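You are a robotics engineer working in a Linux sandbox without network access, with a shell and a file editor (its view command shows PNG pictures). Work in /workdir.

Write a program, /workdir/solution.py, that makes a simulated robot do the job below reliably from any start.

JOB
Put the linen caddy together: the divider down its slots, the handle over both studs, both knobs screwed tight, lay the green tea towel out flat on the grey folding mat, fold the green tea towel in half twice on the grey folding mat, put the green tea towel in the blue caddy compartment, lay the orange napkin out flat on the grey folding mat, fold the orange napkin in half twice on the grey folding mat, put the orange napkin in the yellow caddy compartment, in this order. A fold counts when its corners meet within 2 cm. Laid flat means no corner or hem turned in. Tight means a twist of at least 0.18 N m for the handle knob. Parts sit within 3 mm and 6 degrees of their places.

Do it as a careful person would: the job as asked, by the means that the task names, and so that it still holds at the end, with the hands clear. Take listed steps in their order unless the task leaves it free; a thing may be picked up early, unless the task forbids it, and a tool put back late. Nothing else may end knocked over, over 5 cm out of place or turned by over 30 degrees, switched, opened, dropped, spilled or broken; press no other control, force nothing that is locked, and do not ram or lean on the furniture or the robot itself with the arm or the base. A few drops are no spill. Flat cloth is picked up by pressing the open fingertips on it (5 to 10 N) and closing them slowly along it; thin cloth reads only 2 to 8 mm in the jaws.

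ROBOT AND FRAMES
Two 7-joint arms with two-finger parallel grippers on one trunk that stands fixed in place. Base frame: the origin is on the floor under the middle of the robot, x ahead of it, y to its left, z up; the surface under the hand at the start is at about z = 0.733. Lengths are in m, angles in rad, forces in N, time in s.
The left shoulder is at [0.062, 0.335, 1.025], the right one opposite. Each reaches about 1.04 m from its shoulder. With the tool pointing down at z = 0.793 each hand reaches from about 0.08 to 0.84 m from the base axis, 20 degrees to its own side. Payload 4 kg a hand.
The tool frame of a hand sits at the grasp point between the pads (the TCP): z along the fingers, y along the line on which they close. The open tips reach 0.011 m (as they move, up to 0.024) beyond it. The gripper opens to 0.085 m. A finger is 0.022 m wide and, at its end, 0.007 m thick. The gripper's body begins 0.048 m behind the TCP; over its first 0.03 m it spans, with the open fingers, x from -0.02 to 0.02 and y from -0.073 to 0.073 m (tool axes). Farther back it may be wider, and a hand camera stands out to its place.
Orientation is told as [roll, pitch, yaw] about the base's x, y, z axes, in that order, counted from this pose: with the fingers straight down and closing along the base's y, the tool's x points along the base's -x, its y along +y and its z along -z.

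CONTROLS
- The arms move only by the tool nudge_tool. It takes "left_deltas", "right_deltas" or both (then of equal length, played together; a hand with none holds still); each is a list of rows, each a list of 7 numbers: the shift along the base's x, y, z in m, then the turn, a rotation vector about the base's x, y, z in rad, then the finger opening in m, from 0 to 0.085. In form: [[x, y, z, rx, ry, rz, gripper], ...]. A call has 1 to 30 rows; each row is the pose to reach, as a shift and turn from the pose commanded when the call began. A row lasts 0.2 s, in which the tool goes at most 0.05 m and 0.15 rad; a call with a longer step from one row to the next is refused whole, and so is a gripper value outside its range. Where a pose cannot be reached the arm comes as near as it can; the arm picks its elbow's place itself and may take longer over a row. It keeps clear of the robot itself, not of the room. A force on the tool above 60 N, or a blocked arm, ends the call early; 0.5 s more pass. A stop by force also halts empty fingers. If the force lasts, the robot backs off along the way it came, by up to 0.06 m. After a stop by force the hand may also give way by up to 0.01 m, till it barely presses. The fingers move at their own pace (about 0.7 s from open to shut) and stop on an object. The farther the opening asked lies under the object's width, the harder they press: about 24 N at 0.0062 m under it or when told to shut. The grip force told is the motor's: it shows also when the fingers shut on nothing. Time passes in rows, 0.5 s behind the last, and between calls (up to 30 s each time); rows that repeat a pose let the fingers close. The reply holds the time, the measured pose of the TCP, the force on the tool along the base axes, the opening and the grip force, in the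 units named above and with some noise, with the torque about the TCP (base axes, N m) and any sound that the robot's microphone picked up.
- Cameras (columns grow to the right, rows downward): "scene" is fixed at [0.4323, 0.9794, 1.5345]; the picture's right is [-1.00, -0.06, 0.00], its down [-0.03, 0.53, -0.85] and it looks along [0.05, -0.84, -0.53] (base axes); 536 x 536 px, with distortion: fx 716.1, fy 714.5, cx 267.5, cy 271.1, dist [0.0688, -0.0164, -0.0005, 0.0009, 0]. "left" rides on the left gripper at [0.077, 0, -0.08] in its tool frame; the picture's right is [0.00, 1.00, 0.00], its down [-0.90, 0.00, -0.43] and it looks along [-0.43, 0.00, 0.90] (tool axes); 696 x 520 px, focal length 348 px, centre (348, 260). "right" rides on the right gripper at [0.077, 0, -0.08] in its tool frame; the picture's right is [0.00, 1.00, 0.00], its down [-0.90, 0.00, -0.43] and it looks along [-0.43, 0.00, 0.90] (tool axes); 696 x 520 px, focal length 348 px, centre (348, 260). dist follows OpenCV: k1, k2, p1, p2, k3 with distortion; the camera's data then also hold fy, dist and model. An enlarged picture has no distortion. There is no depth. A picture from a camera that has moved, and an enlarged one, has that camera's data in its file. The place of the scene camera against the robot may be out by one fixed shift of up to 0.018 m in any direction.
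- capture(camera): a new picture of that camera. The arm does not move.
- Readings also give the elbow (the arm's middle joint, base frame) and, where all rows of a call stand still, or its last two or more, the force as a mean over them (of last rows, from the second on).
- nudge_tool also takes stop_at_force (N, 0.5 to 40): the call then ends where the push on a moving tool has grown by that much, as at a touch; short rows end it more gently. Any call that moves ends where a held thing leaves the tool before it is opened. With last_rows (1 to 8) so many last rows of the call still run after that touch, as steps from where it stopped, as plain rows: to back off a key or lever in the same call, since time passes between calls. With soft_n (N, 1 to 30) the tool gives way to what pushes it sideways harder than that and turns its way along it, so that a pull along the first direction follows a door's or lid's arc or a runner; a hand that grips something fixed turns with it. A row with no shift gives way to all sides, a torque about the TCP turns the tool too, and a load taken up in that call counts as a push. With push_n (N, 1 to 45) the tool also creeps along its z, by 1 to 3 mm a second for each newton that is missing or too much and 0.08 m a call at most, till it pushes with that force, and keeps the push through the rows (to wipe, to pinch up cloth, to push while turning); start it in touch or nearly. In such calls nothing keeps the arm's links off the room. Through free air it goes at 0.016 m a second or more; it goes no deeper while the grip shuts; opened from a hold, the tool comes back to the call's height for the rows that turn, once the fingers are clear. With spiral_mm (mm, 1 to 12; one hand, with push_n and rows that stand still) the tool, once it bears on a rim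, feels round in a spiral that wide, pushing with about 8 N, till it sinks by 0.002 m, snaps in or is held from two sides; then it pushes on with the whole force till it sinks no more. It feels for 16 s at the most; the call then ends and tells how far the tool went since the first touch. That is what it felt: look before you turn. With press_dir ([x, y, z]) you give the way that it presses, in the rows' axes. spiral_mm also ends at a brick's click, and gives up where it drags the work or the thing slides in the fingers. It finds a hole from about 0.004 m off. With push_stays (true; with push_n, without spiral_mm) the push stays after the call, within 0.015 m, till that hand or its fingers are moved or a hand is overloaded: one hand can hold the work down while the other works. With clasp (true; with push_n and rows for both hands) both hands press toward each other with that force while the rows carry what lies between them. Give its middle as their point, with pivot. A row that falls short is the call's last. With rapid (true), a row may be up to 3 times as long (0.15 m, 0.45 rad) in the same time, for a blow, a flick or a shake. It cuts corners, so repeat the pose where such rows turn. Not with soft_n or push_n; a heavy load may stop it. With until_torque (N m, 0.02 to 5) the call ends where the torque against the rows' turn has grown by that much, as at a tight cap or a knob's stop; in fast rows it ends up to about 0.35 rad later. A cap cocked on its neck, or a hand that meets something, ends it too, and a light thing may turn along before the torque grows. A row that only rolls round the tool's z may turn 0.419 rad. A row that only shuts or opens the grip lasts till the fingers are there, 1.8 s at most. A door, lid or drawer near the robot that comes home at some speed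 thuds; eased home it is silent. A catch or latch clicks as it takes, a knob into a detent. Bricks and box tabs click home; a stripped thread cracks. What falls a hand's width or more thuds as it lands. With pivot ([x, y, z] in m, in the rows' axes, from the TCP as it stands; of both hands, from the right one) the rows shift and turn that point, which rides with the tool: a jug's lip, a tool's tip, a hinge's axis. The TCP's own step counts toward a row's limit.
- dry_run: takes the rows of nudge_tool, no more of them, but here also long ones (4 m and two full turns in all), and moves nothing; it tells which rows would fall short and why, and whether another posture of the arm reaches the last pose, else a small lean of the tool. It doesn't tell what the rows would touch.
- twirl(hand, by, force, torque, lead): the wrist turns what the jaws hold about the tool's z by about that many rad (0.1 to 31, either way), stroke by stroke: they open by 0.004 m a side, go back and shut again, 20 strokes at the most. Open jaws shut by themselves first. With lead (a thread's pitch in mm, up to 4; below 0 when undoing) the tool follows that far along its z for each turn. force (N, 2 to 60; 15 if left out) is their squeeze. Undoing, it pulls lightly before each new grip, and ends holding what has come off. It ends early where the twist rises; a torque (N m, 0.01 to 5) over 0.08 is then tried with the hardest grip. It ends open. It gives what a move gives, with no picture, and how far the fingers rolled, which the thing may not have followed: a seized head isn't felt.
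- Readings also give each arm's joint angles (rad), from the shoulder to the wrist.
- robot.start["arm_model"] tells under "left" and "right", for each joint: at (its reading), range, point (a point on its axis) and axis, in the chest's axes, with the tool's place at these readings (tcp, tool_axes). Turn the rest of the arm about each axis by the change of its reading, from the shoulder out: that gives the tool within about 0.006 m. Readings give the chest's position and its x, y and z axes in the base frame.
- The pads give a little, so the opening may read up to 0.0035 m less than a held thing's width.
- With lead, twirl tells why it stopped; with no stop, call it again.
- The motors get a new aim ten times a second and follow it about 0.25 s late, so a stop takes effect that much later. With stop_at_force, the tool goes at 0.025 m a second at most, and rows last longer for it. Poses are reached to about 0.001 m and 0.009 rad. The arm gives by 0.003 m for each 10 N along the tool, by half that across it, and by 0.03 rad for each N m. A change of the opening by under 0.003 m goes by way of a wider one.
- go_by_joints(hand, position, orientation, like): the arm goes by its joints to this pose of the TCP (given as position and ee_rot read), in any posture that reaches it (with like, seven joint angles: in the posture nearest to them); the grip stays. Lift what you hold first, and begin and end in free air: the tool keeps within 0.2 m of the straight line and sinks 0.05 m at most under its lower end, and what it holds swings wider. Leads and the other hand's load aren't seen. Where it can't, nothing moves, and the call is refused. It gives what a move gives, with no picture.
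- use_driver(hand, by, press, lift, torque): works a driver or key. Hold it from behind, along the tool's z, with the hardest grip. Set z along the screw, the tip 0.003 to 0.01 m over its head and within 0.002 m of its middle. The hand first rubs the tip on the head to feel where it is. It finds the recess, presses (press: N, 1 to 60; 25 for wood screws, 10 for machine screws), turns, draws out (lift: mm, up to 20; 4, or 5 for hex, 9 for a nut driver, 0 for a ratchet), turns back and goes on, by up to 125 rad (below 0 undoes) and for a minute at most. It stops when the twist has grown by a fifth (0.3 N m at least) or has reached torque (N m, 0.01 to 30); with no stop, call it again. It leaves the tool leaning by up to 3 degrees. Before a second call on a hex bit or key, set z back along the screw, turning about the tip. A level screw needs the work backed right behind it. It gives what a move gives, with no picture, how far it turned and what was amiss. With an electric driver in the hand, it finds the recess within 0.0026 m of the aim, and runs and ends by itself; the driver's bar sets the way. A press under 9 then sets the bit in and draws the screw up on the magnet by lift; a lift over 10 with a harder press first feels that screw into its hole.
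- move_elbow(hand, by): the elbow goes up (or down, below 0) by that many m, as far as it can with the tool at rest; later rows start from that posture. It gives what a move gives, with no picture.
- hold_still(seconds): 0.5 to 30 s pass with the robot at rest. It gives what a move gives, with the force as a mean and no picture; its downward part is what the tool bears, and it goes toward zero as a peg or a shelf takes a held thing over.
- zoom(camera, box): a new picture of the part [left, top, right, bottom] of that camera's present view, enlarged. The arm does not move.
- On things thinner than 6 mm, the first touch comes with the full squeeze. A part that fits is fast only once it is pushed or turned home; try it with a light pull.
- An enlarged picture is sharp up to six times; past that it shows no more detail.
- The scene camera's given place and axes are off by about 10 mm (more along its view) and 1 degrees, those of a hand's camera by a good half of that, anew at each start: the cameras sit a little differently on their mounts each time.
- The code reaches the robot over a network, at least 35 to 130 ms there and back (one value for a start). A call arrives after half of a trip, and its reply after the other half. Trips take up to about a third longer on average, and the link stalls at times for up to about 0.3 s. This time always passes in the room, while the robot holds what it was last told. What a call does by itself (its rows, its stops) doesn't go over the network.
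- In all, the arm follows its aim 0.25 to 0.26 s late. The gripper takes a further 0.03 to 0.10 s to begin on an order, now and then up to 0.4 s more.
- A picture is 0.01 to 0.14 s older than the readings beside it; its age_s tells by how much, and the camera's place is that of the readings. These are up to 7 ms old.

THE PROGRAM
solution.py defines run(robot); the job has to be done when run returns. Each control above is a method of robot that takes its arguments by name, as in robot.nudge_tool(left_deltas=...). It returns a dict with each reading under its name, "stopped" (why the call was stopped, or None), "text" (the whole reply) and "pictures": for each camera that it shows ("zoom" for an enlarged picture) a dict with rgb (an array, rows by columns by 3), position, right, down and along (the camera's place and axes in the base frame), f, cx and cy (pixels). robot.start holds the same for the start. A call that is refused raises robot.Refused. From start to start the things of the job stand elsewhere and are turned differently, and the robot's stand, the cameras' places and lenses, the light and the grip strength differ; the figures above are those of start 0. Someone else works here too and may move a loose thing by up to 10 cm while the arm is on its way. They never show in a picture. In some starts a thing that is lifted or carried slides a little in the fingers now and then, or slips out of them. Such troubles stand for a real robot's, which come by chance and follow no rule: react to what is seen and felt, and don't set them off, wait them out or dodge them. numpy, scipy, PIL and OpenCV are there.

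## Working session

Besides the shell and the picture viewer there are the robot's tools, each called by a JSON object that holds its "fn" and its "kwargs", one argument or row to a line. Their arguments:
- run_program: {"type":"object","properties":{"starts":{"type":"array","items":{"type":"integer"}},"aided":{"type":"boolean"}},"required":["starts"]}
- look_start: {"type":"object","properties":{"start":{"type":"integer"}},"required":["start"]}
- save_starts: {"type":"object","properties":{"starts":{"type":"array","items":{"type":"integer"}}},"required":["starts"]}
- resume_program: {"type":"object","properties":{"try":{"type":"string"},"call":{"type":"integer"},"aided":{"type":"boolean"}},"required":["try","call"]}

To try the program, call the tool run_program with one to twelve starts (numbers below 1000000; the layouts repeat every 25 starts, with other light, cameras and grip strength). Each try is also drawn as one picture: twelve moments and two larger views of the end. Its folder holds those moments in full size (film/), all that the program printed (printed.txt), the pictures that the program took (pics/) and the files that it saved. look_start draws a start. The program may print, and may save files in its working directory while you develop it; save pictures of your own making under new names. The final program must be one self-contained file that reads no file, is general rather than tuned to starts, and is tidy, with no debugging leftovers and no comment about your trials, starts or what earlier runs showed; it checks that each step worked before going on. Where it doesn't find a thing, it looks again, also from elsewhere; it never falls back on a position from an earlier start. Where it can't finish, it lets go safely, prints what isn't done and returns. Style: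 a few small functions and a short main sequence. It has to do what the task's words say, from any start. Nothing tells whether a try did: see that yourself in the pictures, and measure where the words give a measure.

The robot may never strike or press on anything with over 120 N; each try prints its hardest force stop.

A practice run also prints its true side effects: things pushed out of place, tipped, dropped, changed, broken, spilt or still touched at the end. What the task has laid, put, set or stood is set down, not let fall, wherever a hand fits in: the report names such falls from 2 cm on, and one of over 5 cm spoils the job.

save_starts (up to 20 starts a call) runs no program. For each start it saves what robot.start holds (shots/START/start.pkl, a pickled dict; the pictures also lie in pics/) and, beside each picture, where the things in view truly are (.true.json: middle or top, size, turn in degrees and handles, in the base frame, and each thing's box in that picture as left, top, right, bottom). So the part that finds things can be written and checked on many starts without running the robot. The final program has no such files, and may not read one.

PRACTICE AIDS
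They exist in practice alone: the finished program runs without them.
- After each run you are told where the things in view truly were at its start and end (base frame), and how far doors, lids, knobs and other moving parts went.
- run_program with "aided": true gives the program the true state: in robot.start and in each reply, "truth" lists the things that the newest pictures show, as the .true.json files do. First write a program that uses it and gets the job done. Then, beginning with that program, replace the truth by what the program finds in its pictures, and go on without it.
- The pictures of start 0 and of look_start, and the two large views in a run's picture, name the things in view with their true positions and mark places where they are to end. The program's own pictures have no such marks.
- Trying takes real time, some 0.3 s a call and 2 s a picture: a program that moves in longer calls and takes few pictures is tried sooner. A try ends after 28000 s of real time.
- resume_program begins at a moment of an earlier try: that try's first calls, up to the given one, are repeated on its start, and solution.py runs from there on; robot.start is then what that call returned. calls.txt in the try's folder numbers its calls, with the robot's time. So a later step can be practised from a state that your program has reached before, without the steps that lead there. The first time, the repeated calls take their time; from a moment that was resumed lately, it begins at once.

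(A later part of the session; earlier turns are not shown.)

```bash
cd /workdir && cat src/d_cloth.py src/e_fold.py
```

```text
# ---------------------------------------------------------------- seeing cloth

Cloth = namedtuple("Cloth", "name colour width length floor")
TOWEL = Cloth("green tea towel", "green", 0.29, 0.41, "blue")
NAPKIN = Cloth("orange napkin", "orange", 0.31, 0.31, "yellow")
# Its place on the outline, where its hems would meet, where the cloth really ends, the way inward, and its angle.
Corner = namedtuple("Corner", "index point tip inward angle")


class Shape:
    """A cloth's outline on the table, in even steps, counter-clockwise."""
    STEP = 0.002

    def __init__(self, outline):
        area = cv2.contourArea(np.float32(outline[:, :2]), oriented=True)
        outline = gaussian_filter1d(outline[::1 if area > 0 else -1], 1.5, axis=0, mode="wrap")
        run = np.r_[0, np.cumsum(apart(outline[1:], outline[:-1]))]
        self.outline = np.column_stack([np.interp(np.arange(0, run[-1], self.STEP), run, c) for c in outline.T])
        self.area, self.middle = abs(area), self.outline.mean(axis=0)

    def stretch(self, index, start, end):
        steps = np.rint(np.linspace(start, end, 50) / self.STEP).astype(int)
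        return self.outline.take(index + steps, axis=0, mode="wrap")

    def run(self, start, end):
        return (end - start) % len(self.outline) * self.STEP

    def corner(self, index, after=0.09, before=0.09):
        hems = [self.stretch(index, 0.03, max(after, 0.04)), self.stretch(index, -0.03, -max(before, 0.04))]
        (a, b), (u, v) = [h.mean(axis=0) for h in hems], [unit(np.polyfit(range(len(h)), h, 1)[0]) for h in hems]
        angle = (heading(v) - heading(u) + 0.5) % (2 * np.pi) - 0.5
        point = a + u * np.cross(b - a, v)[2] / np.sin(angle) if 1 < angle < 2.2 else self.outline[index]
        inward, near = toward(heading(u) + angle / 2), self.stretch(index, -0.05, 0.05)
        aside = np.abs(np.cross(near - point, inward)[:, 2])
        depth = ((near - point) @ inward)[aside < aside.min() + 0.008].min()
        return Corner(index, point, point + inward * depth, inward, angle)

    def corners(self):
        """All places where the outline turns sharply outward."""
        chords = (np.roll(self.outline, -40, axis=0) - np.roll(self.outline, -10, axis=0)) @ [1, 1j, 0]
        turn = gaussian_filter1d((np.angle(chords / np.roll(chords, 50)) + 2.2) % (2 * np.pi) - 2.2, 5, mode="wrap")
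        return [self.corner(i) for i in np.flatnonzero((turn == maximum_filter1d(turn, 41, mode="wrap")) & (turn > 0.9))]

    def quad(self):
        """The near left, near right, far right and far left corners of the four-sided figure that fits."""
        turn = wrapped(heading(Box(self.outline).along), np.pi / 2)
        ends = [np.argmax(gaussian_filter1d(self.outline @ toward(turn + eighth * np.pi / 4), 10, mode="wrap"))
                for eighth in (3, 5, 7, 1)]
        return [self.corner(end, self.run(end, ends[i - 3]) - 0.03, self.run(ends[i - 1], end) - 0.03)
                for i, end in enumerate(ends)]

    def sides(self):
        """The lengths of that figure's near, right, far and left sides."""
        points = np.array([corner.point for corner in self.quad()])
        return apart(points, np.roll(points, -1, axis=0))

    def stray(self):
        """How far the outline strays from that figure."""
        figure = np.float32([corner.point[:2] * 1000 for corner in self.quad()])
        return max(abs(cv2.pointPolygonTest(figure, tuple(p), True)) for p in self.outline[:, :2] * 1000) / 1000


def cloth_in(plan, cloth, mat, low, high):
    """The shape of the cloth between two corners of the table, or None. On the mat, its pale stripes count in."""
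    points = plan.points(np.moveaxis(np.indices(plan.seen.shape), 0, -1))
    dyed = opened(coloured(plan.rgb, cloth.colour) & between(points, low, high) & plan.seen, 1)
    pale = plan.rgb[..., :2].max(axis=2) > np.minimum(1.09 * plan.rgb[..., 2], 175)
    pale &= between(points, mat.low + 0.005, mat.high - 0.005)
    mask = closed(dyed | shrunk(pale, 2) & ~shrunk(~dyed, 12), 5)
    for outline in plan.outlines(mask)[:1]:
        shape = Shape(outline)
        shape.whole = np.sum(~shrunk(plan.seen, 3)[plan.cells(outline)]) < 5
        shape.plan, shape.mask = plan, mask
        if shape.area > 0.004:
            return shape
    return None


def find_cloth(rig, mat, cloth, near):
    """The cloth's shape, if possible from a view that shows all of it."""
    shape, low, high = None, mat.low - [0.05, 0.01, 0], mat.high + [0.03, 0.35, 0]
    rig.park(LEFT)
    for yaw, height in ((np.pi, 0.5), (np.pi, 0.58), (0.5 * np.pi, 0.55), (1.5 * np.pi, 0.55)):
        plan = Plan(rig.look(RIGHT, at(near, MAT_Z), height, yaw, 0.33), (low + high) / 2 + 0.003 * UP, 0.41, 0.0015)
        shape = cloth_in(plan, cloth, mat, low, high) or shape
        if shape and shape.whole:
            break
        near = shape.middle if shape else mat.middle + 0.1 * ASIDE
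    if shape is None:
        raise Failed(f"the {cloth.name} is nowhere to be seen")
    return shape


# ---------------------------------------------------------------- handling cloth

INSIDE, OUTSIDE, TILT = 0.03, 0.012, 0.05  # how the fingertips stand astride an edge that they pinch


def room(mat, p):
    """How far a hand at this pose is from the wall behind the mat and from the caddy beside it."""
    balls = hull_of(p)
    handle = np.maximum((balls - at([mat.middle[0] + 0.01, mat.low[1] - 0.02], 0.875)), [-1, 0, 0])
    rim = np.maximum(balls - at([0, mat.low[1] - 0.015], 0.777), 0)[:, 1:]
    free = [mat.high[0] + 0.035 - balls[:, 0], np.linalg.norm(handle, axis=1) - 0.022, np.linalg.norm(rim, axis=1)]
    return (np.min(free, axis=0) - HULL[:, 3]).min()


def tips_of(p):
    return p[:3] + axes_of(p)[:, 2] * TIP


def tips_at(hand, point, height, yaw, lean=(0, 0)):
    """The pose with the fingertips at this height over a point of the mat."""
    return reaching(hand, at(point, MAT_Z + height), yaw, lean, offset=(0, 0, TIP))


def stances(hand, mat, point, inward, turn=0.0, tilt=0.0):
    """Poses with the fingertips on a point and closing this way, that leave the wrist this turn; each with its cost."""
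    low = heading(point - SHOULDER[hand]) + 0.3
    for lean, yaw in product(np.arange(-0.7, 0.71, 0.05), heading(inward) + np.pi * np.arange(-1.5, 3)):
        if low < min(yaw, yaw + turn) and max(yaw, yaw + turn) < low + 5.68:
            p = pose(at(point, MAT_Z), yaw, inward * tilt + np.cross(UP, inward) * lean)
            p = shifted(p, -axes_of(p)[:, 2] * TIP)
            if reaches(hand, p) and room(mat, p) > 0.005:
                yield abs(lean) + 10 * max(0.025 - room(mat, p), 0), p


def hold_of(corner):
    """Where the inner fingertip goes to pinch a corner."""
    short = (corner.tip - corner.point) @ corner.inward
    return corner.tip + corner.inward * np.clip(INSIDE - short, 0.018, INSIDE)


def grips(mat, corners, turns):
    """The pairs of stances in which the hands can pinch their corners together, each with its cost."""
    options = [list(stances(h, mat, hold_of(corners[h]), corners[h].inward, turns[h], TILT)) for h in HANDS]
    for (a, left), (b, right) in product(*options):
        if gap(left, right) > 0.005:
            yield a + b, {LEFT: left, RIGHT: right}


def cheapest(options):
    best = min(options, key=lambda option: option[0], default=None)
    if best is None:
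        raise Failed("the cloth lies where the hands cannot get at it")
    return best[1]


def touch_down(rig, hand, stance, opening):
    back = -axes_of(stance)[:, 2]
    rig.travel({hand: shifted(stance, 0.06 * back)}, opening, clear=0.9)
    rig.move({hand: shifted(stance, 0.018 * UP)}, speed=0.1)
    if apart(rig.pose(hand), stance) > 0.01 or rig.move({hand: shifted(stance, -0.02 * UP)}, stop_at_force=3):
        raise Failed("the arm does not get to the cloth")


def pinch(rig, hand, stance, inward, opening=INSIDE + OUTSIDE):
    """Presses the inner fingertip on the cloth, and draws the other up to it along the table."""
    across = axes_of(stance)[:, 1]
    slide = across * np.sign(across @ inward) * opening / 2
    touch_down(rig, hand, shifted(stance, -slide), opening)
    rows = [[*map(float, slide * part), 0.0, 0.0, 0.0, opening * (1 - part)] for part in np.arange(-2, 7).clip(0) / 6]
    rig.call("nudge_tool", push_n=6, **{f"{hand}_deltas": rows})
    rig.grip[hand] = 0.0
    if not 0.0004 < rig.width(hand) < 0.012:
        raise Failed("the pinch took no cloth")


def pinch_both(rig, corners, poses):
    """The nearer hand goes first, since the other arm has to reach over it."""
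    for hand in sorted(HANDS, key=lambda h: poses[h][0] + 0.05 * SIDE[h]):
        if hand == LEFT and rig.grip[RIGHT]:
            rig.park(RIGHT)
        pinch(rig, hand, poses[hand], corners[hand].inward)


def holding(hand, point, height, yaw, hem, turn, most):
    """The pose, turned off the yaw of a hanging cloth, that holds a corner with no slack in the hem running that way."""
    lean = min(np.arccos(min(np.sqrt(0.5) / np.cos(turn), 1)), most)
    return tips_at(hand, point, height, yaw + turn, toward(heading(hem) + turn) * lean)


def let_go(rig, hands):
    rig.fingers(hands, 0.045)
    rig.go({hand: shifted(rig.pose(hand), -0.06 * axes_of(rig.pose(hand))[:, 2]) for hand in hands})


def smooth(rig, mat, corner):
    """Strokes a curled tip outward, just clear of the cloth, and presses it down."""
    start = corner.tip + corner.inward * 0.045
    hand, stance = cheapest((cost + 0.2 * (h == LEFT), (h, p)) for h in HANDS
                            for cost, p in stances(h, mat, corner.point, corner.inward))
    rig.park(OTHER[hand])
    touch_down(rig, hand, shifted(stance, start - corner.point), 0)
    here, stroke = rig.pose(hand), corner.point + corner.inward * 0.008 - start
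    rig.go({hand: [shifted(here, 0.005 * UP), shifted(here, stroke + 0.005 * UP)]}, speed=0.04)
    rig.lower(hand, MAT_Z, 3)
    rig.go({hand: shifted(rig.pose(hand), 0.05 * UP)})


def slide(rig, mat, shape, goal, turn):
    """Presses the open fingers on a folded cloth, slides it to a goal and turns it square, by about that much."""
    box = Box(shape.outline)
    turn -= wrapped(heading(box.along), np.pi / 2)
    stance = cheapest((cost + 0.01 * abs(p[3] + turn / 2 - np.pi), p)
                      for cost, p in stances(RIGHT, mat, box.middle, box.along, turn))
    touch_down(rig, RIGHT, stance, OPEN)
    rig.move({RIGHT: rig.pose(RIGHT) + np.r_[at(goal - box.middle), turn, 0, 0]}, speed=0.08, push_n=3)
    rig.go({RIGHT: shifted(rig.pose(RIGHT), 0.05 * UP)})
    return goal


# ---------------------------------------------------------------- laying a cloth out flat

SLANT = unit([0.45, -0.89, 0])  # the line along which a cloth is drawn out, clear of the caddy and the other cloth


def near_left(mat, cloth):
    """Where a cloth that is laid out has its near left corner."""
    return at([max(mat.low[0] + 0.025, min(0.39, mat.high[0] - 0.06 - cloth.length)), mat.high[1] - 0.025])


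def draw_out(rig, mat, cloth, shape):
    """Lifts the cloth by a pinch of its top layer and trails it onto the mat, so that corners come free."""
    depth = cv2.distanceTransform(np.uint8(binary_fill_holes(shape.mask)), cv2.DIST_L2, 5) * shape.plan.step
    points = shape.plan.points(np.argwhere(depth > min(0.025, 0.8 * depth.max())))
    point = points[np.argmin(apart(points, mat.middle - 0.1 * AHEAD + np.random.normal(0, 0.05, 3)))]
    across = np.cross(UP, unit(at(point - SHOULDER[RIGHT])))
    pinch(rig, RIGHT, cheapest(stances(RIGHT, mat, point + across * 0.02, across)), across, 0.04)
    drop, end, yaw = np.hypot(cloth.width, cloth.length), near_left(mat, TOWEL) + [0.29, -0.28, 0], rig.pose(RIGHT)[3]
    rig.go({RIGHT: [tips_at(RIGHT, point, 0.7 * drop, yaw), tips_at(RIGHT, end - SLANT * (drop + 0.07), drop, 3.6)]})
    rig.go({RIGHT: [tips_at(RIGHT, end - SLANT * back, up, 3.6) for back, up in ((0.25, 0.25), (0.03, 0.08), (0, 0.01))]})
    let_go(rig, [RIGHT])
    return end - SLANT * drop * 0.4


def doubt(shape, cloth, a, b):
    """How unlike the two ends of one hem these corners look."""
    run, chord = shape.run(a.index, b.index), apart(a.tip, b.tip)
    length = min(abs(run - cloth.width), abs(run - cloth.length) + 0.1 * shape.area / (cloth.width * cloth.length))
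    return length / 0.04 + (run - chord) / 0.05 + (abs(a.angle - np.pi / 2) + abs(b.angle - np.pi / 2)) / 0.5


def hem_grips(mat, cloth, shape):
    """The ways to take the likelier hems: cost, then the hands' corners, stances and turns to hold the hem across."""
    pairs = [(a, b) for a, b in permutations(shape.corners(), 2) if apart(a.tip, b.tip) > 0.19]
    for pair in [pair for pair in pairs if doubt(shape, cloth, *pair) < 4.5]:
        for same_side_up, (a, b) in enumerate((pair, pair[::-1])):
            swing = wrapped(np.pi / 2 - heading(a.tip - b.tip))
            corners = {LEFT: a, RIGHT: b}
            turns = {h: swing + wrapped(-heading(c.inward) - swing, np.pi) for h, c in corners.items()}
            if abs(swing + heading(a.tip + b.tip)) < 1.85:
                for cost, poses in grips(mat, corners, {h: turns[h] + SIDE[h] * np.pi / 4 for h in HANDS}):
                    yield doubt(shape, cloth, *pair) + cost + same_side_up + 0.3 * abs(swing), (corners, poses, turns)


def pull_taut(rig, longest, share=0.5):
    """Draws the hands apart, the left by this share, till the cloth is taut; how far apart the fingertips end."""
    left, right = rig.pose(LEFT), rig.pose(RIGHT)
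    more = unit(tips_of(left) - tips_of(right)) * (longest - apart(tips_of(left), tips_of(right)))
    paths = {LEFT: shifted(left, more * share), RIGHT: shifted(right, more * (share - 1))}
    if rig.move(paths, speed=0.015 * share, stop_at_force=1.2):
        raise Failed("the cloth does not come taut between the hands")
    return apart(*(tips_of(rig.pose(hand)) for hand in HANDS))


def lay_by_hem(rig, mat, cloth, corners, poses, turns):
    """Lets the cloth hang from both hands, stretches it and lays it down away from the robot."""
    def hands(span, way):
        wide = min(span, 0.385)
        right = np.maximum(near_left(mat, cloth) - ASIDE * (0.015 + wide), [0, mat.low[1] + 0.08, 0])
        places = {LEFT: right + ASIDE * wide, RIGHT: right + AHEAD * np.sqrt(span ** 2 - wide ** 2)}
        return {h: [holding(h, places[h] + AHEAD * ahead, up, poses[h][3] + turns[h], -SIDE[h] * ASIDE, SIDE[h] * turn,
                            4 * up) for ahead, up, turn in way] for h in HANDS}
    pinch_both(rig, corners, poses)
    rig.go({hand: tips_at(hand, poses[hand], 0.2, poses[hand][3], poses[hand][4:]) for hand in HANDS})
    rig.go(hands(max(0.2, apart(*poses.values()) - 0.01), [(0.0, cloth.length + 0.04, 0)]))
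    span = pull_taut(rig, np.hypot(cloth.width, cloth.length) + 0.03, 1) - 0.006
    drop = min(cloth.length, cloth.width * cloth.length / (span + 0.035))
    rig.go(hands(span, [(-0.09, drop + 0.01, 0)]), speed=0.1)
    rig.go(hands(span, [(0.06, drop - 0.08, 0.1), (drop - 0.17, 0.13, 0.4), (drop - 0.12, 0.08, 0.65),
                        (drop - 0.06, 0.026, np.pi / 4), (drop - 0.02, 0.008, np.pi / 4)]), speed=0.15)
    let_go(rig, HANDS)
    return near_left(mat, cloth) + [drop / 2, -span / 2, 0]


def spread_out(mat, cloth, shape):
    """Whether the cloth lies square in its place, open but for its tips."""
    goal = near_left(mat, cloth) + np.array([[0, 0, 0], [0, -1, 0], [1, -1, 0], [1, 0, 0]]) * [cloth.length, cloth.width, 0]
    points = np.array([corner.point for corner in shape.quad()])
    return (shape.area > 0.93 * cloth.width * cloth.length and apart(points, goal).max() < 0.05
            and np.all((points > mat.low)[:, :2] & (points < mat.high)[:, :2]))


def lay_flat(rig, mat, cloth):
    """Each laying frees the corners that hang lowest, and the next one takes the cloth by these."""
    near, strokes = mat.middle + 0.25 * ASIDE, 0
    for _ in range(14):
        shape = find_cloth(rig, mat, cloth, near)
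        near, share = shape.middle, shape.area / (cloth.width * cloth.length)
        curled = [corner for corner in shape.quad() if (corner.tip - corner.point) @ corner.inward > 0.01]
        if spread_out(mat, cloth, shape) and not curled and share > 0.965 and shape.stray() < 0.012:
            return shape
        try:
            if share > 0.9 and curled and strokes < 2:
                strokes += 1
                for corner in curled:
                    smooth(rig, mat, corner)
                continue
            strokes = 0
            ways = list(hem_grips(mat, cloth, shape)) if share > 0.3 and near[1] < mat.high[1] else []
            near = lay_by_hem(rig, mat, cloth, *cheapest(ways)) if ways else draw_out(rig, mat, cloth, shape)
        except Failed as trouble:
            print(f"Trying again: {trouble}.")
            let_go(rig, HANDS)
    raise Failed(f"the {cloth.name} does not come to lie flat")


# ---------------------------------------------------------------- folding

# The left hand's lean, the right hand's share of the hem that the grips take up, and how far the fingertips stay above
# a plain fall of the cloth.
Fold = namedtuple("Fold", "lean share rise")
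FIRST, SECOND = Fold((0, 0), 0.5, 0.019), Fold((0.2, -0.25), 0.25, 0.026)


def hem_ends(corners, span, insets):
    """Where fingertips that are this far apart, and this far in from the tips, hold a hem between these corners."""
    points = {hand: corners[hand].point + corners[hand].inward * insets[hand] * np.sqrt(2) for hand in HANDS}
    spare = unit(points[LEFT] - points[RIGHT]) * (span - apart(*points.values())) / sum(insets.values())
    return {hand: points[hand] + SIDE[hand] * spare * insets[hand] for hand in HANDS}


def corner_again(rig, mat, cloth, hand, corner):
    """A corner as the hand that comes to meet it sees it now."""
    plan = Plan(rig.view(hand), corner.point + corner.inward * 0.03, 0.09, 0.0015)
    shape = cloth_in(plan, cloth, mat, corner.point - 0.12, corner.point + 0.12)
    if shape is None:
        return corner
    seen = shape.corner(np.argmin(gaussian_filter1d(shape.outline @ corner.inward, 5, mode="wrap")), 0.06, 0.06)
    square = abs(seen.angle - np.pi / 2) < 0.35 and seen.inward @ corner.inward > 0.95
    return corner._replace(point=seen.point) if square and apart(seen.point, corner.point) < 0.05 else corner


def raise_tips(rig, stance, corner):
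    """Bends the tips of a corner up a little, so that the next pinch has them well between the pads."""
    pinch(rig, RIGHT, stance, corner.inward)
    rig.move({RIGHT: shifted(rig.pose(RIGHT), 0.022 * UP)}, speed=0.06)
    let_go(rig, [RIGHT])


def fold(rig, mat, cloth, shape, how):
    """Carries the far hem over, taut between the hands, so that its corners meet the near ones."""
    def hands(span, way):
        taken = np.clip(width - span, 0.008, 0.04)
        insets = {LEFT: taken * (1 - how.share), RIGHT: taken * how.share}
        starts, ends = hem_ends(corners, span, insets), hem_ends(goals, span, insets)
        ways = {h: ends[h] - starts[h] for h in HANDS}
        return {h: [tips_at(h, starts[h] + ways[h] * part + unit(ways[h]) * ahead,
                            min(part, 1 - part) * np.linalg.norm(ways[h]) + up, poses[h][3] + turns[h] * turn, leans[h])
                    for part, ahead, up, turn in way] for h in HANDS}
    quad = shape.quad()
    goals, corners, leans = (dict(zip(HANDS, pair)) for pair in (quad, quad[::-1], (how.lean, (0, 0))))
    turns = {h: wrapped(heading(-goals[h].inward) - heading(corners[h].inward)) for h in HANDS}
    poses = cheapest((cost + sum(2 * apart(p[h][4:], leans[h]) + abs(p[h][3] - CAMERA_OUT[h]) for h in HANDS), p)
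                     for cost, p in grips(mat, corners, turns))
    if how is SECOND:
        raise_tips(rig, poses[RIGHT], corners[RIGHT])
    pinch_both(rig, corners, poses)
    width = apart(corners[LEFT].point, corners[RIGHT].point)
    rig.go(hands(width - 0.04, [(0, 0.03, 0.035, 0.25)]), speed=0.08)
    span = pull_taut(rig, width + 0.02) - 0.006
    rig.go(hands(span, [(0, 0.045, 0.045, 0.3), (0.5, 0, -0.005, 0.5), (0.6, 0, how.rise, 0.55),
                        (1, -0.08, 0.08 + how.rise, 0.62)]), speed=0.11)
    goals = {hand: corner_again(rig, mat, cloth, hand, goals[hand]) for hand in HANDS}
    rig.go(hands(span, [(1, -0.04, 0.04 + how.rise, 0.7), (1, -0.012, 0.012 + how.rise, 0.9), (1, 0, how.rise / 2, 1)]),
           speed=0.08)
    let_go(rig, HANDS)
    return np.mean([goals[hand].point for hand in HANDS] + [shape.middle] * 2, axis=0)
```

```bash
cd /workdir && cat dev/hooks.py dev/m_f.py dev/m_t.py dev/build.sh dev/last.sh
```

```text
import sys, time, traceback, functools; sys.path.insert(0,'/workdir/dev')
from util import Log
RB=None
def note(*a): RB.note(*a)
def start(robot):
    global RB
    RB=Log(robot); return Rig(RB)
def finish(): print(round(time.time()-RB.t0),'s',' '*3000)
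K=[0]
def save(rgb,tag):
    cv2.imwrite(f'v{K[0]:02d}_{tag}.png',np.uint8(np.clip(rgb,0,255))[...,::-1]); K[0]+=1
def TC(cloth): return np.array(RB.truth[cloth.name]['own_corners'])
import pickle
def draw(shape,cloth,tag,marks=()):
    pl=shape.plan; im=np.ascontiguousarray(np.uint8(pl.rgb.clip(0,255)))
    P=lambda p:tuple(int(c) for c in pl.cells(np.asarray(p))[::-1])
    for c in (shape.corners() if shape.stray()>0.025 else shape.quad()): cv2.line(im,P(c.tip-c.inward*0.005),P(c.tip-c.inward*0.025),(0,0,255),1)
    for c in marks: cv2.line(im,P(c.tip-c.inward*0.005),P(c.tip-c.inward*0.025),(255,255,0),3)
    if cloth.name in RB.truth:
        for c in TC(cloth): cv2.circle(im,P(c),4,(255,0,255),2)
        tag+=f"_o{RB.truth[cloth.name]['lies_open']:.2f}"
    tag+=f"_a{shape.area/cloth.width/cloth.length:.2f}"
    r,c=pl.cells(shape.middle); h=170; r=int(np.clip(r,h,len(im)-h)); c=int(np.clip(c,h,len(im)-h))
    pickle.dump(dict(outline=shape.outline,rgb=np.uint8(pl.rgb.clip(0,255)),corner=pl.corner,step=pl.step,truth=RB.truth.get(cloth.name),cloth=tuple(cloth)),open(f's{K[0]:02d}.pkl','wb'))
    save(im[r-h:r+h,c-h:c+h],tag)
_pinch=pinch
def pinch(rig,hand,*a,**k):
    try: return _pinch(rig,hand,*a,**k)
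    finally: print(f'{hand[0]}{rig.width(hand)*1000:.1f}',end=' ')
_taut=pull_taut
def pull_taut(*a):
    r=_taut(*a); print(f't{r*100:.0f}',end=' '); return r
def quick(rig,seat=True):
    del PROBES[9:]
    """calibration and an aided assembly without screwing"""
    for h in HANDS: rig.park(h); rig.ease(h)
    mat=search(rig,'mat',mat_in); rig.gains[RIGHT]=125/mat.grey
    for h in (RIGHT,LEFT): retry(3,calibrate,rig,mat,h)
    rig.fingers(HANDS,0); rig.fingers(HANDS,0)
    for h in HANDS: rig.shut[h]=float(rig.read(h,'opening'))
    RB.f.write(f'# cal {rig.mount[RIGHT]*1000} {rig.gains[RIGHT]}\n')
    import pickle; pickle.dump((rig.mount,rig.gains,rig.shut,mat._asdict()),open('state.pkl','wb'))
    for part,n,dy in ((DIVIDER,'caddy divider',0),(HANDLE,'caddy handle',0),(KNOB,'handle knob0',-0.117),(KNOB,'handle knob1',0.117)):
        for k in range(4):
            if k or part is DIVIDER: rig.look(RIGHT,mat.middle-0.1*ASIDE,0.55,np.pi)
            if n not in RB.truth: break
            t=RB.truth[n]; p=np.array(t['centre']); yaw=4.71 if part is KNOB else wrist_yaw(RIGHT,p,np.radians(t['yaw']),4.71)
            if p[1]<mat.low[1] or p[2]<0.7: break
            try:
                g=reaching(RIGHT,at(p,part.take_z if p[2]>0.75 or not k else 0.758),yaw); rig.travel({RIGHT:shifted(g,0.04*UP)},OPEN if t['tilt'] else part.width+0.024)
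                if apart(RB.truth[n]['centre'],p)>0.002: continue
                rig.go({RIGHT:g}); rig.settle(RIGHT,g); rig.fingers([RIGHT],0)
                if rig.width(RIGHT)<0.005: raise Failed('empty')
                c=RB.truth['linen caddy']; a=np.radians(c['yaw']+90); place=np.array(c['centre'])+toward(a)*0.02+toward(a+np.pi/2)*dy
                if seat and k<2 and not t['tilt']: seat_part(rig,part,rig.pose(RIGHT),place,1.5*np.pi+a)
                else: rig.travel({RIGHT:reaching(RIGHT,np.array([mat.low[0]-0.07,-0.65,0.85]),4.71)}); rig.fingers([RIGHT],OPEN)
                break
            except Failed as e: print(n,str(e)[-40:])
    note('assembled')
    return mat
def load(rig,d):
    import pickle
    rig.mount,rig.gains,rig.shut,m=pickle.load(open(f'/workdir/runs/{d}/state.pkl','rb'))
    mid=at([m['low'][0]+0.28,(m['low'][1]+m['high'][1])/2],MAT_Z); mat=Mat(mid-MAT_SIZE/2,mid,mid+MAT_SIZE/2,m['grey'])
    for h in HANDS: rig.grip[h]=0.0 if rig.read(h,'opening')<0.01 else float(min(OPEN,rig.read(h,'opening')))
    return mat
def snap(rig,point,size=0.05,cam='scene',tag=''):
    p=RB._r.start['pictures'].get('scene') if cam=='scene' and 'scene' in RB._r.start.get('pictures',{}) else None
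    if p is None:
        if cam!='scene' or not hasattr(snap,'p'): p=RB.capture(camera=cam)['pictures'][cam]
        if cam=='scene': p=snap.p=getattr(snap,'p',p)
    l=np.array([p[k] for k in('right','down','along')])@(np.array(point)-p['position']); u=np.array([p['cx'],p['cy']])+p['f']*l[:2]/l[2]; r=max(p['f']*size/l[2],12)
    H,W=p['rgb'].shape[:2]; u=np.clip(u,r,[W-r,H-r])
    save(RB.zoom(camera=cam,box=[int(u[0]-r),int(u[1]-r),int(u[0]+r),int(u[1]+r)])['pictures']['zoom']['rgb'],f'{RB.n}{tag}')
_find=find_cloth
def meet(cloth):
    T=TC(cloth); D=np.linalg.norm(T[:,None]-T,axis=2); o=RB.truth[cloth.name]['lies_open']
    if D.max()<0.1: return f'_m{D.max()*1000:.0f}'
    m=np.sort(D,axis=1)[:,1]
    return f'_m{m[T[:,1].argmax()]*1000:.0f},{m[T[:,1].argmin()]*1000:.0f}' if m.max()<0.06 else ''
def find_cloth(rig,mat,cloth,near):
    s=_find(rig,mat,cloth,near)
    if cloth.name in RB.truth:
        print(f"|{K[0]}@{RB.n} o{RB.truth[cloth.name]['lies_open']*100:.0f}{meet(cloth)}",end=' '); draw(s,cloth,meet(cloth))
    else: print(f"|{K[0]}@{RB.n}",end=' '); draw(s,cloth,'')
    return s
def auto(rig,run='042'):
    """loads the calibration of the try that this run resumes"""
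    import glob,re
    p=list(RB.start['right_position']); t=RB.start['t']; best=None
    for f in glob.glob(f'/workdir/runs/{run}_start*/log.txt'):
        for l in open(f):
            m=re.match(r'\d+ t=([\d.]+).* R p(\[.*?\])',l)
            if m:
                e=abs(float(m.group(1))-t)*0.001+np.abs(np.array(eval(m.group(2)))-p).sum()
                if best is None or e<best[0]: best=(e,f.split('/')[-2])
    print(best[1]); return load(rig,best[1])
def tipsnap(rig,hand,tag='',size=0.04):
    p=rig.pose(hand); snap(rig,p[:3]+axes_of(p)[:,2]*TIP,size,hand,hand[0]+tag)
def ordered(cloth):
    T=TC(cloth); return [int(np.argmax(T@v)) for v in ([-1,1,0],[-1,-1,0],[1,-1,0],[1,1,0])]
def mm(v): return np.rint(np.asarray(v)*1000).astype(int).tolist()
def held(rig,cloth,h):
    p=rig.pose(h); A=axes_of(p); tip=p[:3]+A[:,2]*TIP; T=TC(cloth); return mm((T[np.argmin(np.linalg.norm(T-tip,axis=1))]-tip)@A)
CL=[]
def near_tip(rig,h):
    t=tips_of(rig.pose(h)); return [mm(c-t) for c in TC(CL[0])[CL[1]] if apart(c,t)<0.06]
_let=let_go
def let_go(rig,hands):
    rig.view(RIGHT)
    for h in hands: print(h[0],near_tip(rig,h),end=' ')
    _let(rig,hands)
    if len(hands)==1: print('->',near_tip(rig,RIGHT),end=' ')
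    snap(rig,at(tips_of(rig.pose(RIGHT)),MAT_Z),0.05,RIGHT,'rel')
_pt=pull_taut
def pull_taut(rig,*a):
    r=_pt(rig,*a); tipsnap(rig,RIGHT,'taut')
    for h in HANDS: print(near_tip(rig,h),end=' ')
    return r
def run(robot):
    rig=start(robot)
    try:
        mat=auto(rig); rig.view(RIGHT)
        cloth=max((TOWEL,NAPKIN),key=lambda c:RB.truth.get(c.name,{}).get('lies_open',0))
        shape=_find(rig,mat,cloth,np.array(RB.truth[cloth.name]['centre'])); o=ordered(cloth); CL[:]=cloth,o
        def look(near,k):
            print(); shape=find_cloth(rig,mat,cloth,near); T=TC(cloth)[o]
            print(mm(T[[3,2,1]]-T[0]) if k else mm([T[3]-T[0],T[2]-T[1]]),'sides',mm(shape.sides()),end=' '); return shape
        shape=look(fold(rig,mat,cloth,shape,FIRST),0)
        smooth(rig,mat,shape.quad()[0])
        shape=look(slide(rig,mat,shape,at([max(0.49,mat.low[0]+0.185),mat.middle[1]+0.05],MAT_Z),np.pi/2),0); print()
        shape=look(fold(rig,mat,cloth,shape,SECOND),1)
        smooth(rig,mat,shape.quad()[1]); shape=look(shape.middle,1)
    except Exception: traceback.print_exc(file=sys.stdout,limit=-1)
    finish()
def run(robot):
    rig=start(robot)
    try:
        mat=quick(rig)
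        for cloth in (TOWEL,NAPKIN):
            shape=lay_flat(rig,mat,cloth); print('FLAT')
            shape=fold_twice(rig,mat,cloth,shape); floor=stow(rig,mat,cloth,shape)
            v=rig.look(RIGHT,floor.middle,0.35,np.pi/2,0.2); save(Plan(v,floor.middle,0.17).rgb,meet(cloth)); print('IN',meet(cloth),RB.truth[cloth.name]['top_z'])
    except Exception: traceback.print_exc(file=sys.stdout,limit=0)
    finish()
#!/bin/bash
# build.sh [devmain.py] : concatenates src into solution.py (with the dev main if given)
cd /workdir
cat src/[a-y]_*.py > solution.py
[ -f src/z_main.py ] && cat src/z_main.py >> solution.py
[ -n "$1" ] && cat dev/hooks.py $1 >> solution.py
python -m py_compile solution.py
#!/bin/bash
# last.sh n cols width : prints and montages the newest n runs
cd /workdir
ds=$(ls -dt runs/* | head -${1:-1} | sort -V)
for d in $ds; do echo $d; sed "s/, /,/g; s/  */ /g" $d/printed.txt | cut -c1-${W:-260}; done
f=$(for d in $ds; do ls $d/v*.png 2>/dev/null; done)
[ -n "$f" ] && dev/mont.py view/a.png ${2:-4} ${3:-420} $f
date
```

```bash
cd /workdir && ls runs | tr '\n' ' ' | cut -c1-1500; echo; ls runs/022*; cat runs/022*/printed.txt | cut -c1-300 | head -20; cat dev/util.py; cat dev/mont.py; ls dev
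```

```text
003_start0 004_start0 005_start0 005_start2 005_start3 006_start0 007_start0 008_start0 009_start0 010_start0 011_start0 012_start0 013_start0 014_start0 015_start0 016_start0 016_start2 016_start4 016_start5 017_start4 018_start4 019_start4 020_start4 021_start4 022_start4 023_start4 024_start4 025_start4 026_start4 027_start1 027_start11 027_start13 027_start18 027_start7 027_start9 028_start1 028_start13 028_start18 028_start9 029_start13 029_start18 029_start9 030_start13 031_start1 031_start13 031_start18 031_start9 032_start9 033_start9 034_start1 034_start13 034_start18 034_start9 035_start11 035_start20 035_start3 035_start6 036_start11 036_start20 036_start3 036_start6 037_start11 037_start20 037_start3 037_start6 038_start6 039_start6 040_start1 040_start11 040_start13 040_start3 041_start9 042_start11 042_start13 042_start4 042_start6 042_start9 043_start11 044_start11 045_start11 046_start11 047_start11 048_start11 049_start11 050_start11 051_start11 052_start11 053_start11 054_start11 055_start13 056_start11 057_start11 058_start11 059_start11 060_start11 061_start11 062_start11 063_start11 064_start11 065_start11 066_start11 067_start11 068_start11 069_start11 070_start11 071_start11 072_start11 

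calls.txt
film
film.png
log.txt
pics
printed.txt
solution.py
v00_right.png
v01_scene.png
v02_scene.png
v03_scene.png
v04_topf2.png
v05_scene.png
[4 t=233.0] pinch right 0.0046 [ 0.4316 -0.0324  0.7591  3.0719  0.0047 -0.0334] [0.1 1.5 5.3]
[8 t=235.2] top [[0.328, -0.262, 0.759], [0.35, -0.119, 0.81], [0.355, -0.111, 0.843], [0.349, -0.25, 0.745]]
[11 t=236.9] mid [[0.328, -0.262, 0.759], [0.349, -0.185, 0.771], [0.355, -0.182, 0.805], [0.349, -0.25, 0.744]]
[14 t=238.4] end [[0.326, -0.262, 0.759], [0.346, -0.209, 0.751], [0.351, -0.212, 0.764], [0.348, -0.251, 0.744]]
[18 t=246.3] f2 [[0.325, -0.262, 0.759], [0.342, -0.211, 0.751], [0.341, -0.276, 0.737], [0.348, -0.252, 0.743]] 0.25 0.763 {}
27.118937730789185                                                                                                                                                                                                                                                                                          
import time, numpy as np
np.set_printoptions(precision=4, suppress=True, linewidth=200)
class Log:
    """wraps robot; logs each call compactly"""
    def __init__(self, robot, level=1):
        self._r=robot; self.start=robot.start; self.Refused=robot.Refused; self.n=0; self.level=level
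        self.truth={}; self._upd(robot.start); self.f=open('log.txt','w'); self.t0=time.time(); self.t=0
    def _upd(self,r):
        k=0
        for t in r.get('truth') or []:
            n=t['name']
            if n=='handle knob': n+=str(k); k+=1
            self.truth[n]=t
    def __getattr__(self,name):
        fn=getattr(self._r,name)
        def f(**a):
            t=time.time()
            try: r=fn(**a)
            except self.Refused as e:
                self.n+=1; print(self.n,name,'REFUSED',e,file=self.f,flush=True); raise
            self.n+=1; self._upd(r); self.t=r.get('t',self.t)
            hs=[h for h in('left','right') if h+'_deltas' in a or a.get('hand')==h]
            o={k:(len(v) if 'deltas' in k else (np.round(v,3).tolist() if not isinstance(v,(str,bool)) else v)) for k,v in a.items()}
            s=f"{self.n} t={self.t} ({time.time()-t:.1f}s) {name} {o}"
            for h in hs:
                if h+'_position' in r: s+=f" | {h[0].upper()} p{r[h+'_position']} r{r[h+'_ee_rot']} F{r[h+'_contact_force']} M{r[h+'_moment']} o{r[h+'_opening']} g{r[h+'_grasp_force']} q7={r[h+'_joint angles'][6]}"
            std=('stopped','text','t','truth','pictures','taken','chest position','chest axes')
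            ex={k:v for k,v in r.items() if k not in std and not any(k==h+'_'+w for h in('left','right') for w in('position','ee_rot','contact_force','moment','opening','grasp_force','joint angles','elbow')) and 'joints allow' not in k}
            if r['stopped']: s+=f" STOP:{r['stopped']}"
            if ex and name!='zoom': s+=f" {ex}"
            print(s.replace(', ',','),file=self.f,flush=True)
            return r
        return f
    def note(self,*a):
        print(f'[{self.n} t={self.t}]',*a); print('#',*a,file=self.f,flush=True)
#!/usr/bin/env python3
"""mont.py out cols width files..."""
import sys, cv2, numpy as np, os
def mont(files, cols, w, label=True):
    ims=[]
    for f in files:
        im=cv2.imread(f) if isinstance(f,str) else f
        h=int(round(im.shape[0]*w/im.shape[1]))
        im=cv2.resize(im,(w,h),interpolation=cv2.INTER_AREA if w<im.shape[1] else cv2.INTER_CUBIC)
        if label and isinstance(f,str):
            t='/'.join(p for p in f.split('/')[-3:] if p not in('pics','runs'))[:-4].replace('_start','s').replace('__','_').replace('0.','.')
            cv2.putText(im,t,(3,13),0,0.42,(0,0,0),3); cv2.putText(im,t,(3,13),0,0.42,(0,255,255),1)
        ims.append(im)
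    H=max(i.shape[0] for i in ims)
    ims=[np.pad(i,((0,H-i.shape[0]),(0,0),(0,0))) for i in ims]
    while len(ims)%cols: ims.append(np.zeros_like(ims[0]))
    return np.vstack([np.hstack(ims[r:r+cols]) for r in range(0,len(ims),cols)])
if __name__=='__main__':
    cv2.imwrite(sys.argv[1],mont(sys.argv[4:],int(sys.argv[2]),int(sys.argv[3])))
__pycache__
aided_asm.py
an_fold.py
base.py
build.sh
cl.py
fold1.py
hooks.py
last.sh
m_asm.py
m_f.py
m_fold1.py
m_p.py
m_r.py
m_s.py
m_t.py
mont.py
off.py
old_d_cloth.py
pipe1.py
probes.sh
t_cal.py
t_col.py
t_flat.py
t_geo.py
t_seg.py
util.py
```

```bash
cd /workdir && for r in 020 021; do echo == $r; cat runs/${r}_start4/solution.py | cut -c1-220 | tail -45; sed 's/  */ /g' runs/${r}_start4/printed.txt | cut -c1-200; ls runs/${r}_start4; done
```

```text
== 020
import sys; sys.path.insert(0,'/workdir/dev')
from fold1 import *; from util import *
def run(robot):
    rb=Log(robot); rig=Rig(rb); rb.capture(camera='scene'); x=X(rig,rb,rb.truth['grey folding mat']['top'])
    name='green tea towel'
    C=TC(x,name); iN,iF=sort4(C); t=unit(at(C[iF[L]]-C[iF[R]],0)); u=-np.cross(UP,t)
    iron(x,{h:(C[iN[h]]-unit(u-SG[h]*t)*max(0,C[iN[h]][2]-0.742),unit(u-SG[h]*t)) for h in (L,R)})
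    x.snap('scene',about=x.m,size=0.3); rb.note('ironed',TC(x,name).tolist())
    fold1b(x,name); fold2_mid(x,name)
    print(time.time()-rb.t0,' '*3000)
[6 t=194.1] ironed [[0.318, -0.267, 0.756], [0.341, 0.003, 0.746], [0.744, -0.007, 0.735], [0.715, -0.301, 0.734]]
[9 t=201.9] pinch left 0.0 [ 0.6801 -0.025 0.8244 5.2409 -0.0266 -0.0318] [-0.3 -0.5 0.2]
[11 t=209.4] pinch right 0.0017 [ 0.6876 -0.2783 0.7583 0.7112 -0.0218 0.0406] [ 1.2 -1.8 6.3]
[14 t=212.3] apex [[0.309, -0.267, 0.756], [0.348, 0.003, 0.746], [0.659, -0.161, 0.736], [0.512, -0.255, 0.91]]
[17 t=214.5] mid [[0.309, -0.267, 0.756], [0.348, 0.003, 0.746], [0.613, -0.186, 0.735], [0.38, -0.248, 0.802]]
[19 t=216.2] held [[0.291, -0.262, 0.756], [0.347, 0.004, 0.746], [0.573, -0.202, 0.734], [0.33, -0.239, 0.746]]
[25 t=230.4] f1 [[0.291, -0.262, 0.756], [0.347, 0.004, 0.746], [0.573, -0.202, 0.735], [0.323, -0.246, 0.748]] 0.56 0.767 {}
[29 t=245.0] pinch right 0.003 [ 0.4492 -0.24 0.7597 5.5062 0.005 -0.0021] [-0.7 0.6 5.6]
[35 t=247.6] hang [[0.476, -0.181, 0.755], [0.354, -0.056, 0.746], [0.569, -0.223, 0.813], [0.449, -0.204, 0.811]]
[41 t=251.6] down [[0.433, -0.248, 0.734], [0.344, -0.074, 0.746], [0.459, -0.35, 0.736], [0.337, -0.299, 0.74]]
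[46 t=264.1] f2 [[0.435, -0.247, 0.734], [0.344, -0.074, 0.746], [0.463, -0.351, 0.735], [0.336, -0.298, 0.739]] 0.4 0.778 {}
92.2619469165802 
calls.txt
film
film.png
log.txt
pics
printed.txt
solution.py
v00_scene.png
v01_scene.png
v02_scene.png
v03_left.png
v04_topf1.png
v05_right.png
v06_scene.png
v07_scene.png
v08_scene.png
v09_scene.png
v10_topf2.png
v11_scene.png
== 021
import sys; sys.path.insert(0,'/workdir/dev')
from fold1 import *; from util import *
def run(robot):
    rb=Log(robot); rig=Rig(rb); rb.capture(camera='scene'); x=X(rig,rb,rb.truth['grey folding mat']['top'])
    name='green tea towel'
    fold1b(x,name); fold2_mid(x,name)
    print(time.time()-rb.t0,' '*3000)
[5 t=198.4] pinch left 0.0015 [ 0.7234 -0.0243 0.7597 5.4026 0.0805 -0.1736] [1.4 0. 6.8]
[7 t=202.5] pinch right 0.0015 [ 0.699 -0.2797 0.7583 0.684 -0.0269 0.0361] [ 1.6 -0.7 7.4]
[10 t=205.2] apex [[0.332, -0.259, 0.759], [0.351, 0.004, 0.744], [0.542, -0.023, 0.914], [0.523, -0.254, 0.909]]
[13 t=207.5] mid [[0.332, -0.259, 0.759], [0.351, 0.004, 0.744], [0.408, -0.024, 0.803], [0.394, -0.246, 0.799]]
[15 t=209.2] held [[0.329, -0.257, 0.759], [0.351, 0.004, 0.744], [0.37, -0.018, 0.74], [0.351, -0.235, 0.742]]
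[21 t=223.4] f1 [[0.328, -0.258, 0.758], [0.351, 0.005, 0.744], [0.36, -0.003, 0.751], [0.348, -0.246, 0.745]] 0.51 0.758 {}
[25 t=239.1] pinch right 0.0029 [ 0.436 -0.1312 0.7591 6.2152 0.0034 0.0058] [0. 0. 6.5]
[31 t=241.7] hang [[0.345, -0.082, 0.747], [0.362, -0.033, 0.747], [0.382, -0.033, 0.755], [0.381, -0.074, 0.762]]
[37 t=245.6] down [[0.339, -0.142, 0.734], [0.36, -0.111, 0.75], [0.374, -0.115, 0.754], [0.386, -0.161, 0.74]]
[42 t=258.9] f2 [[0.339, -0.142, 0.735], [0.36, -0.11, 0.749], [0.373, -0.115, 0.754], [0.386, -0.161, 0.74]] 0.23 0.779 {}
72.96862196922302 
calls.txt
film
film.png
log.txt
pics
printed.txt
solution.py
v00_scene.png
v01_scene.png
v02_left.png
v03_topf1.png
v04_right.png
v05_scene.png
v06_scene.png
v07_scene.png
v08_scene.png
v09_topf2.png
v10_scene.png
```

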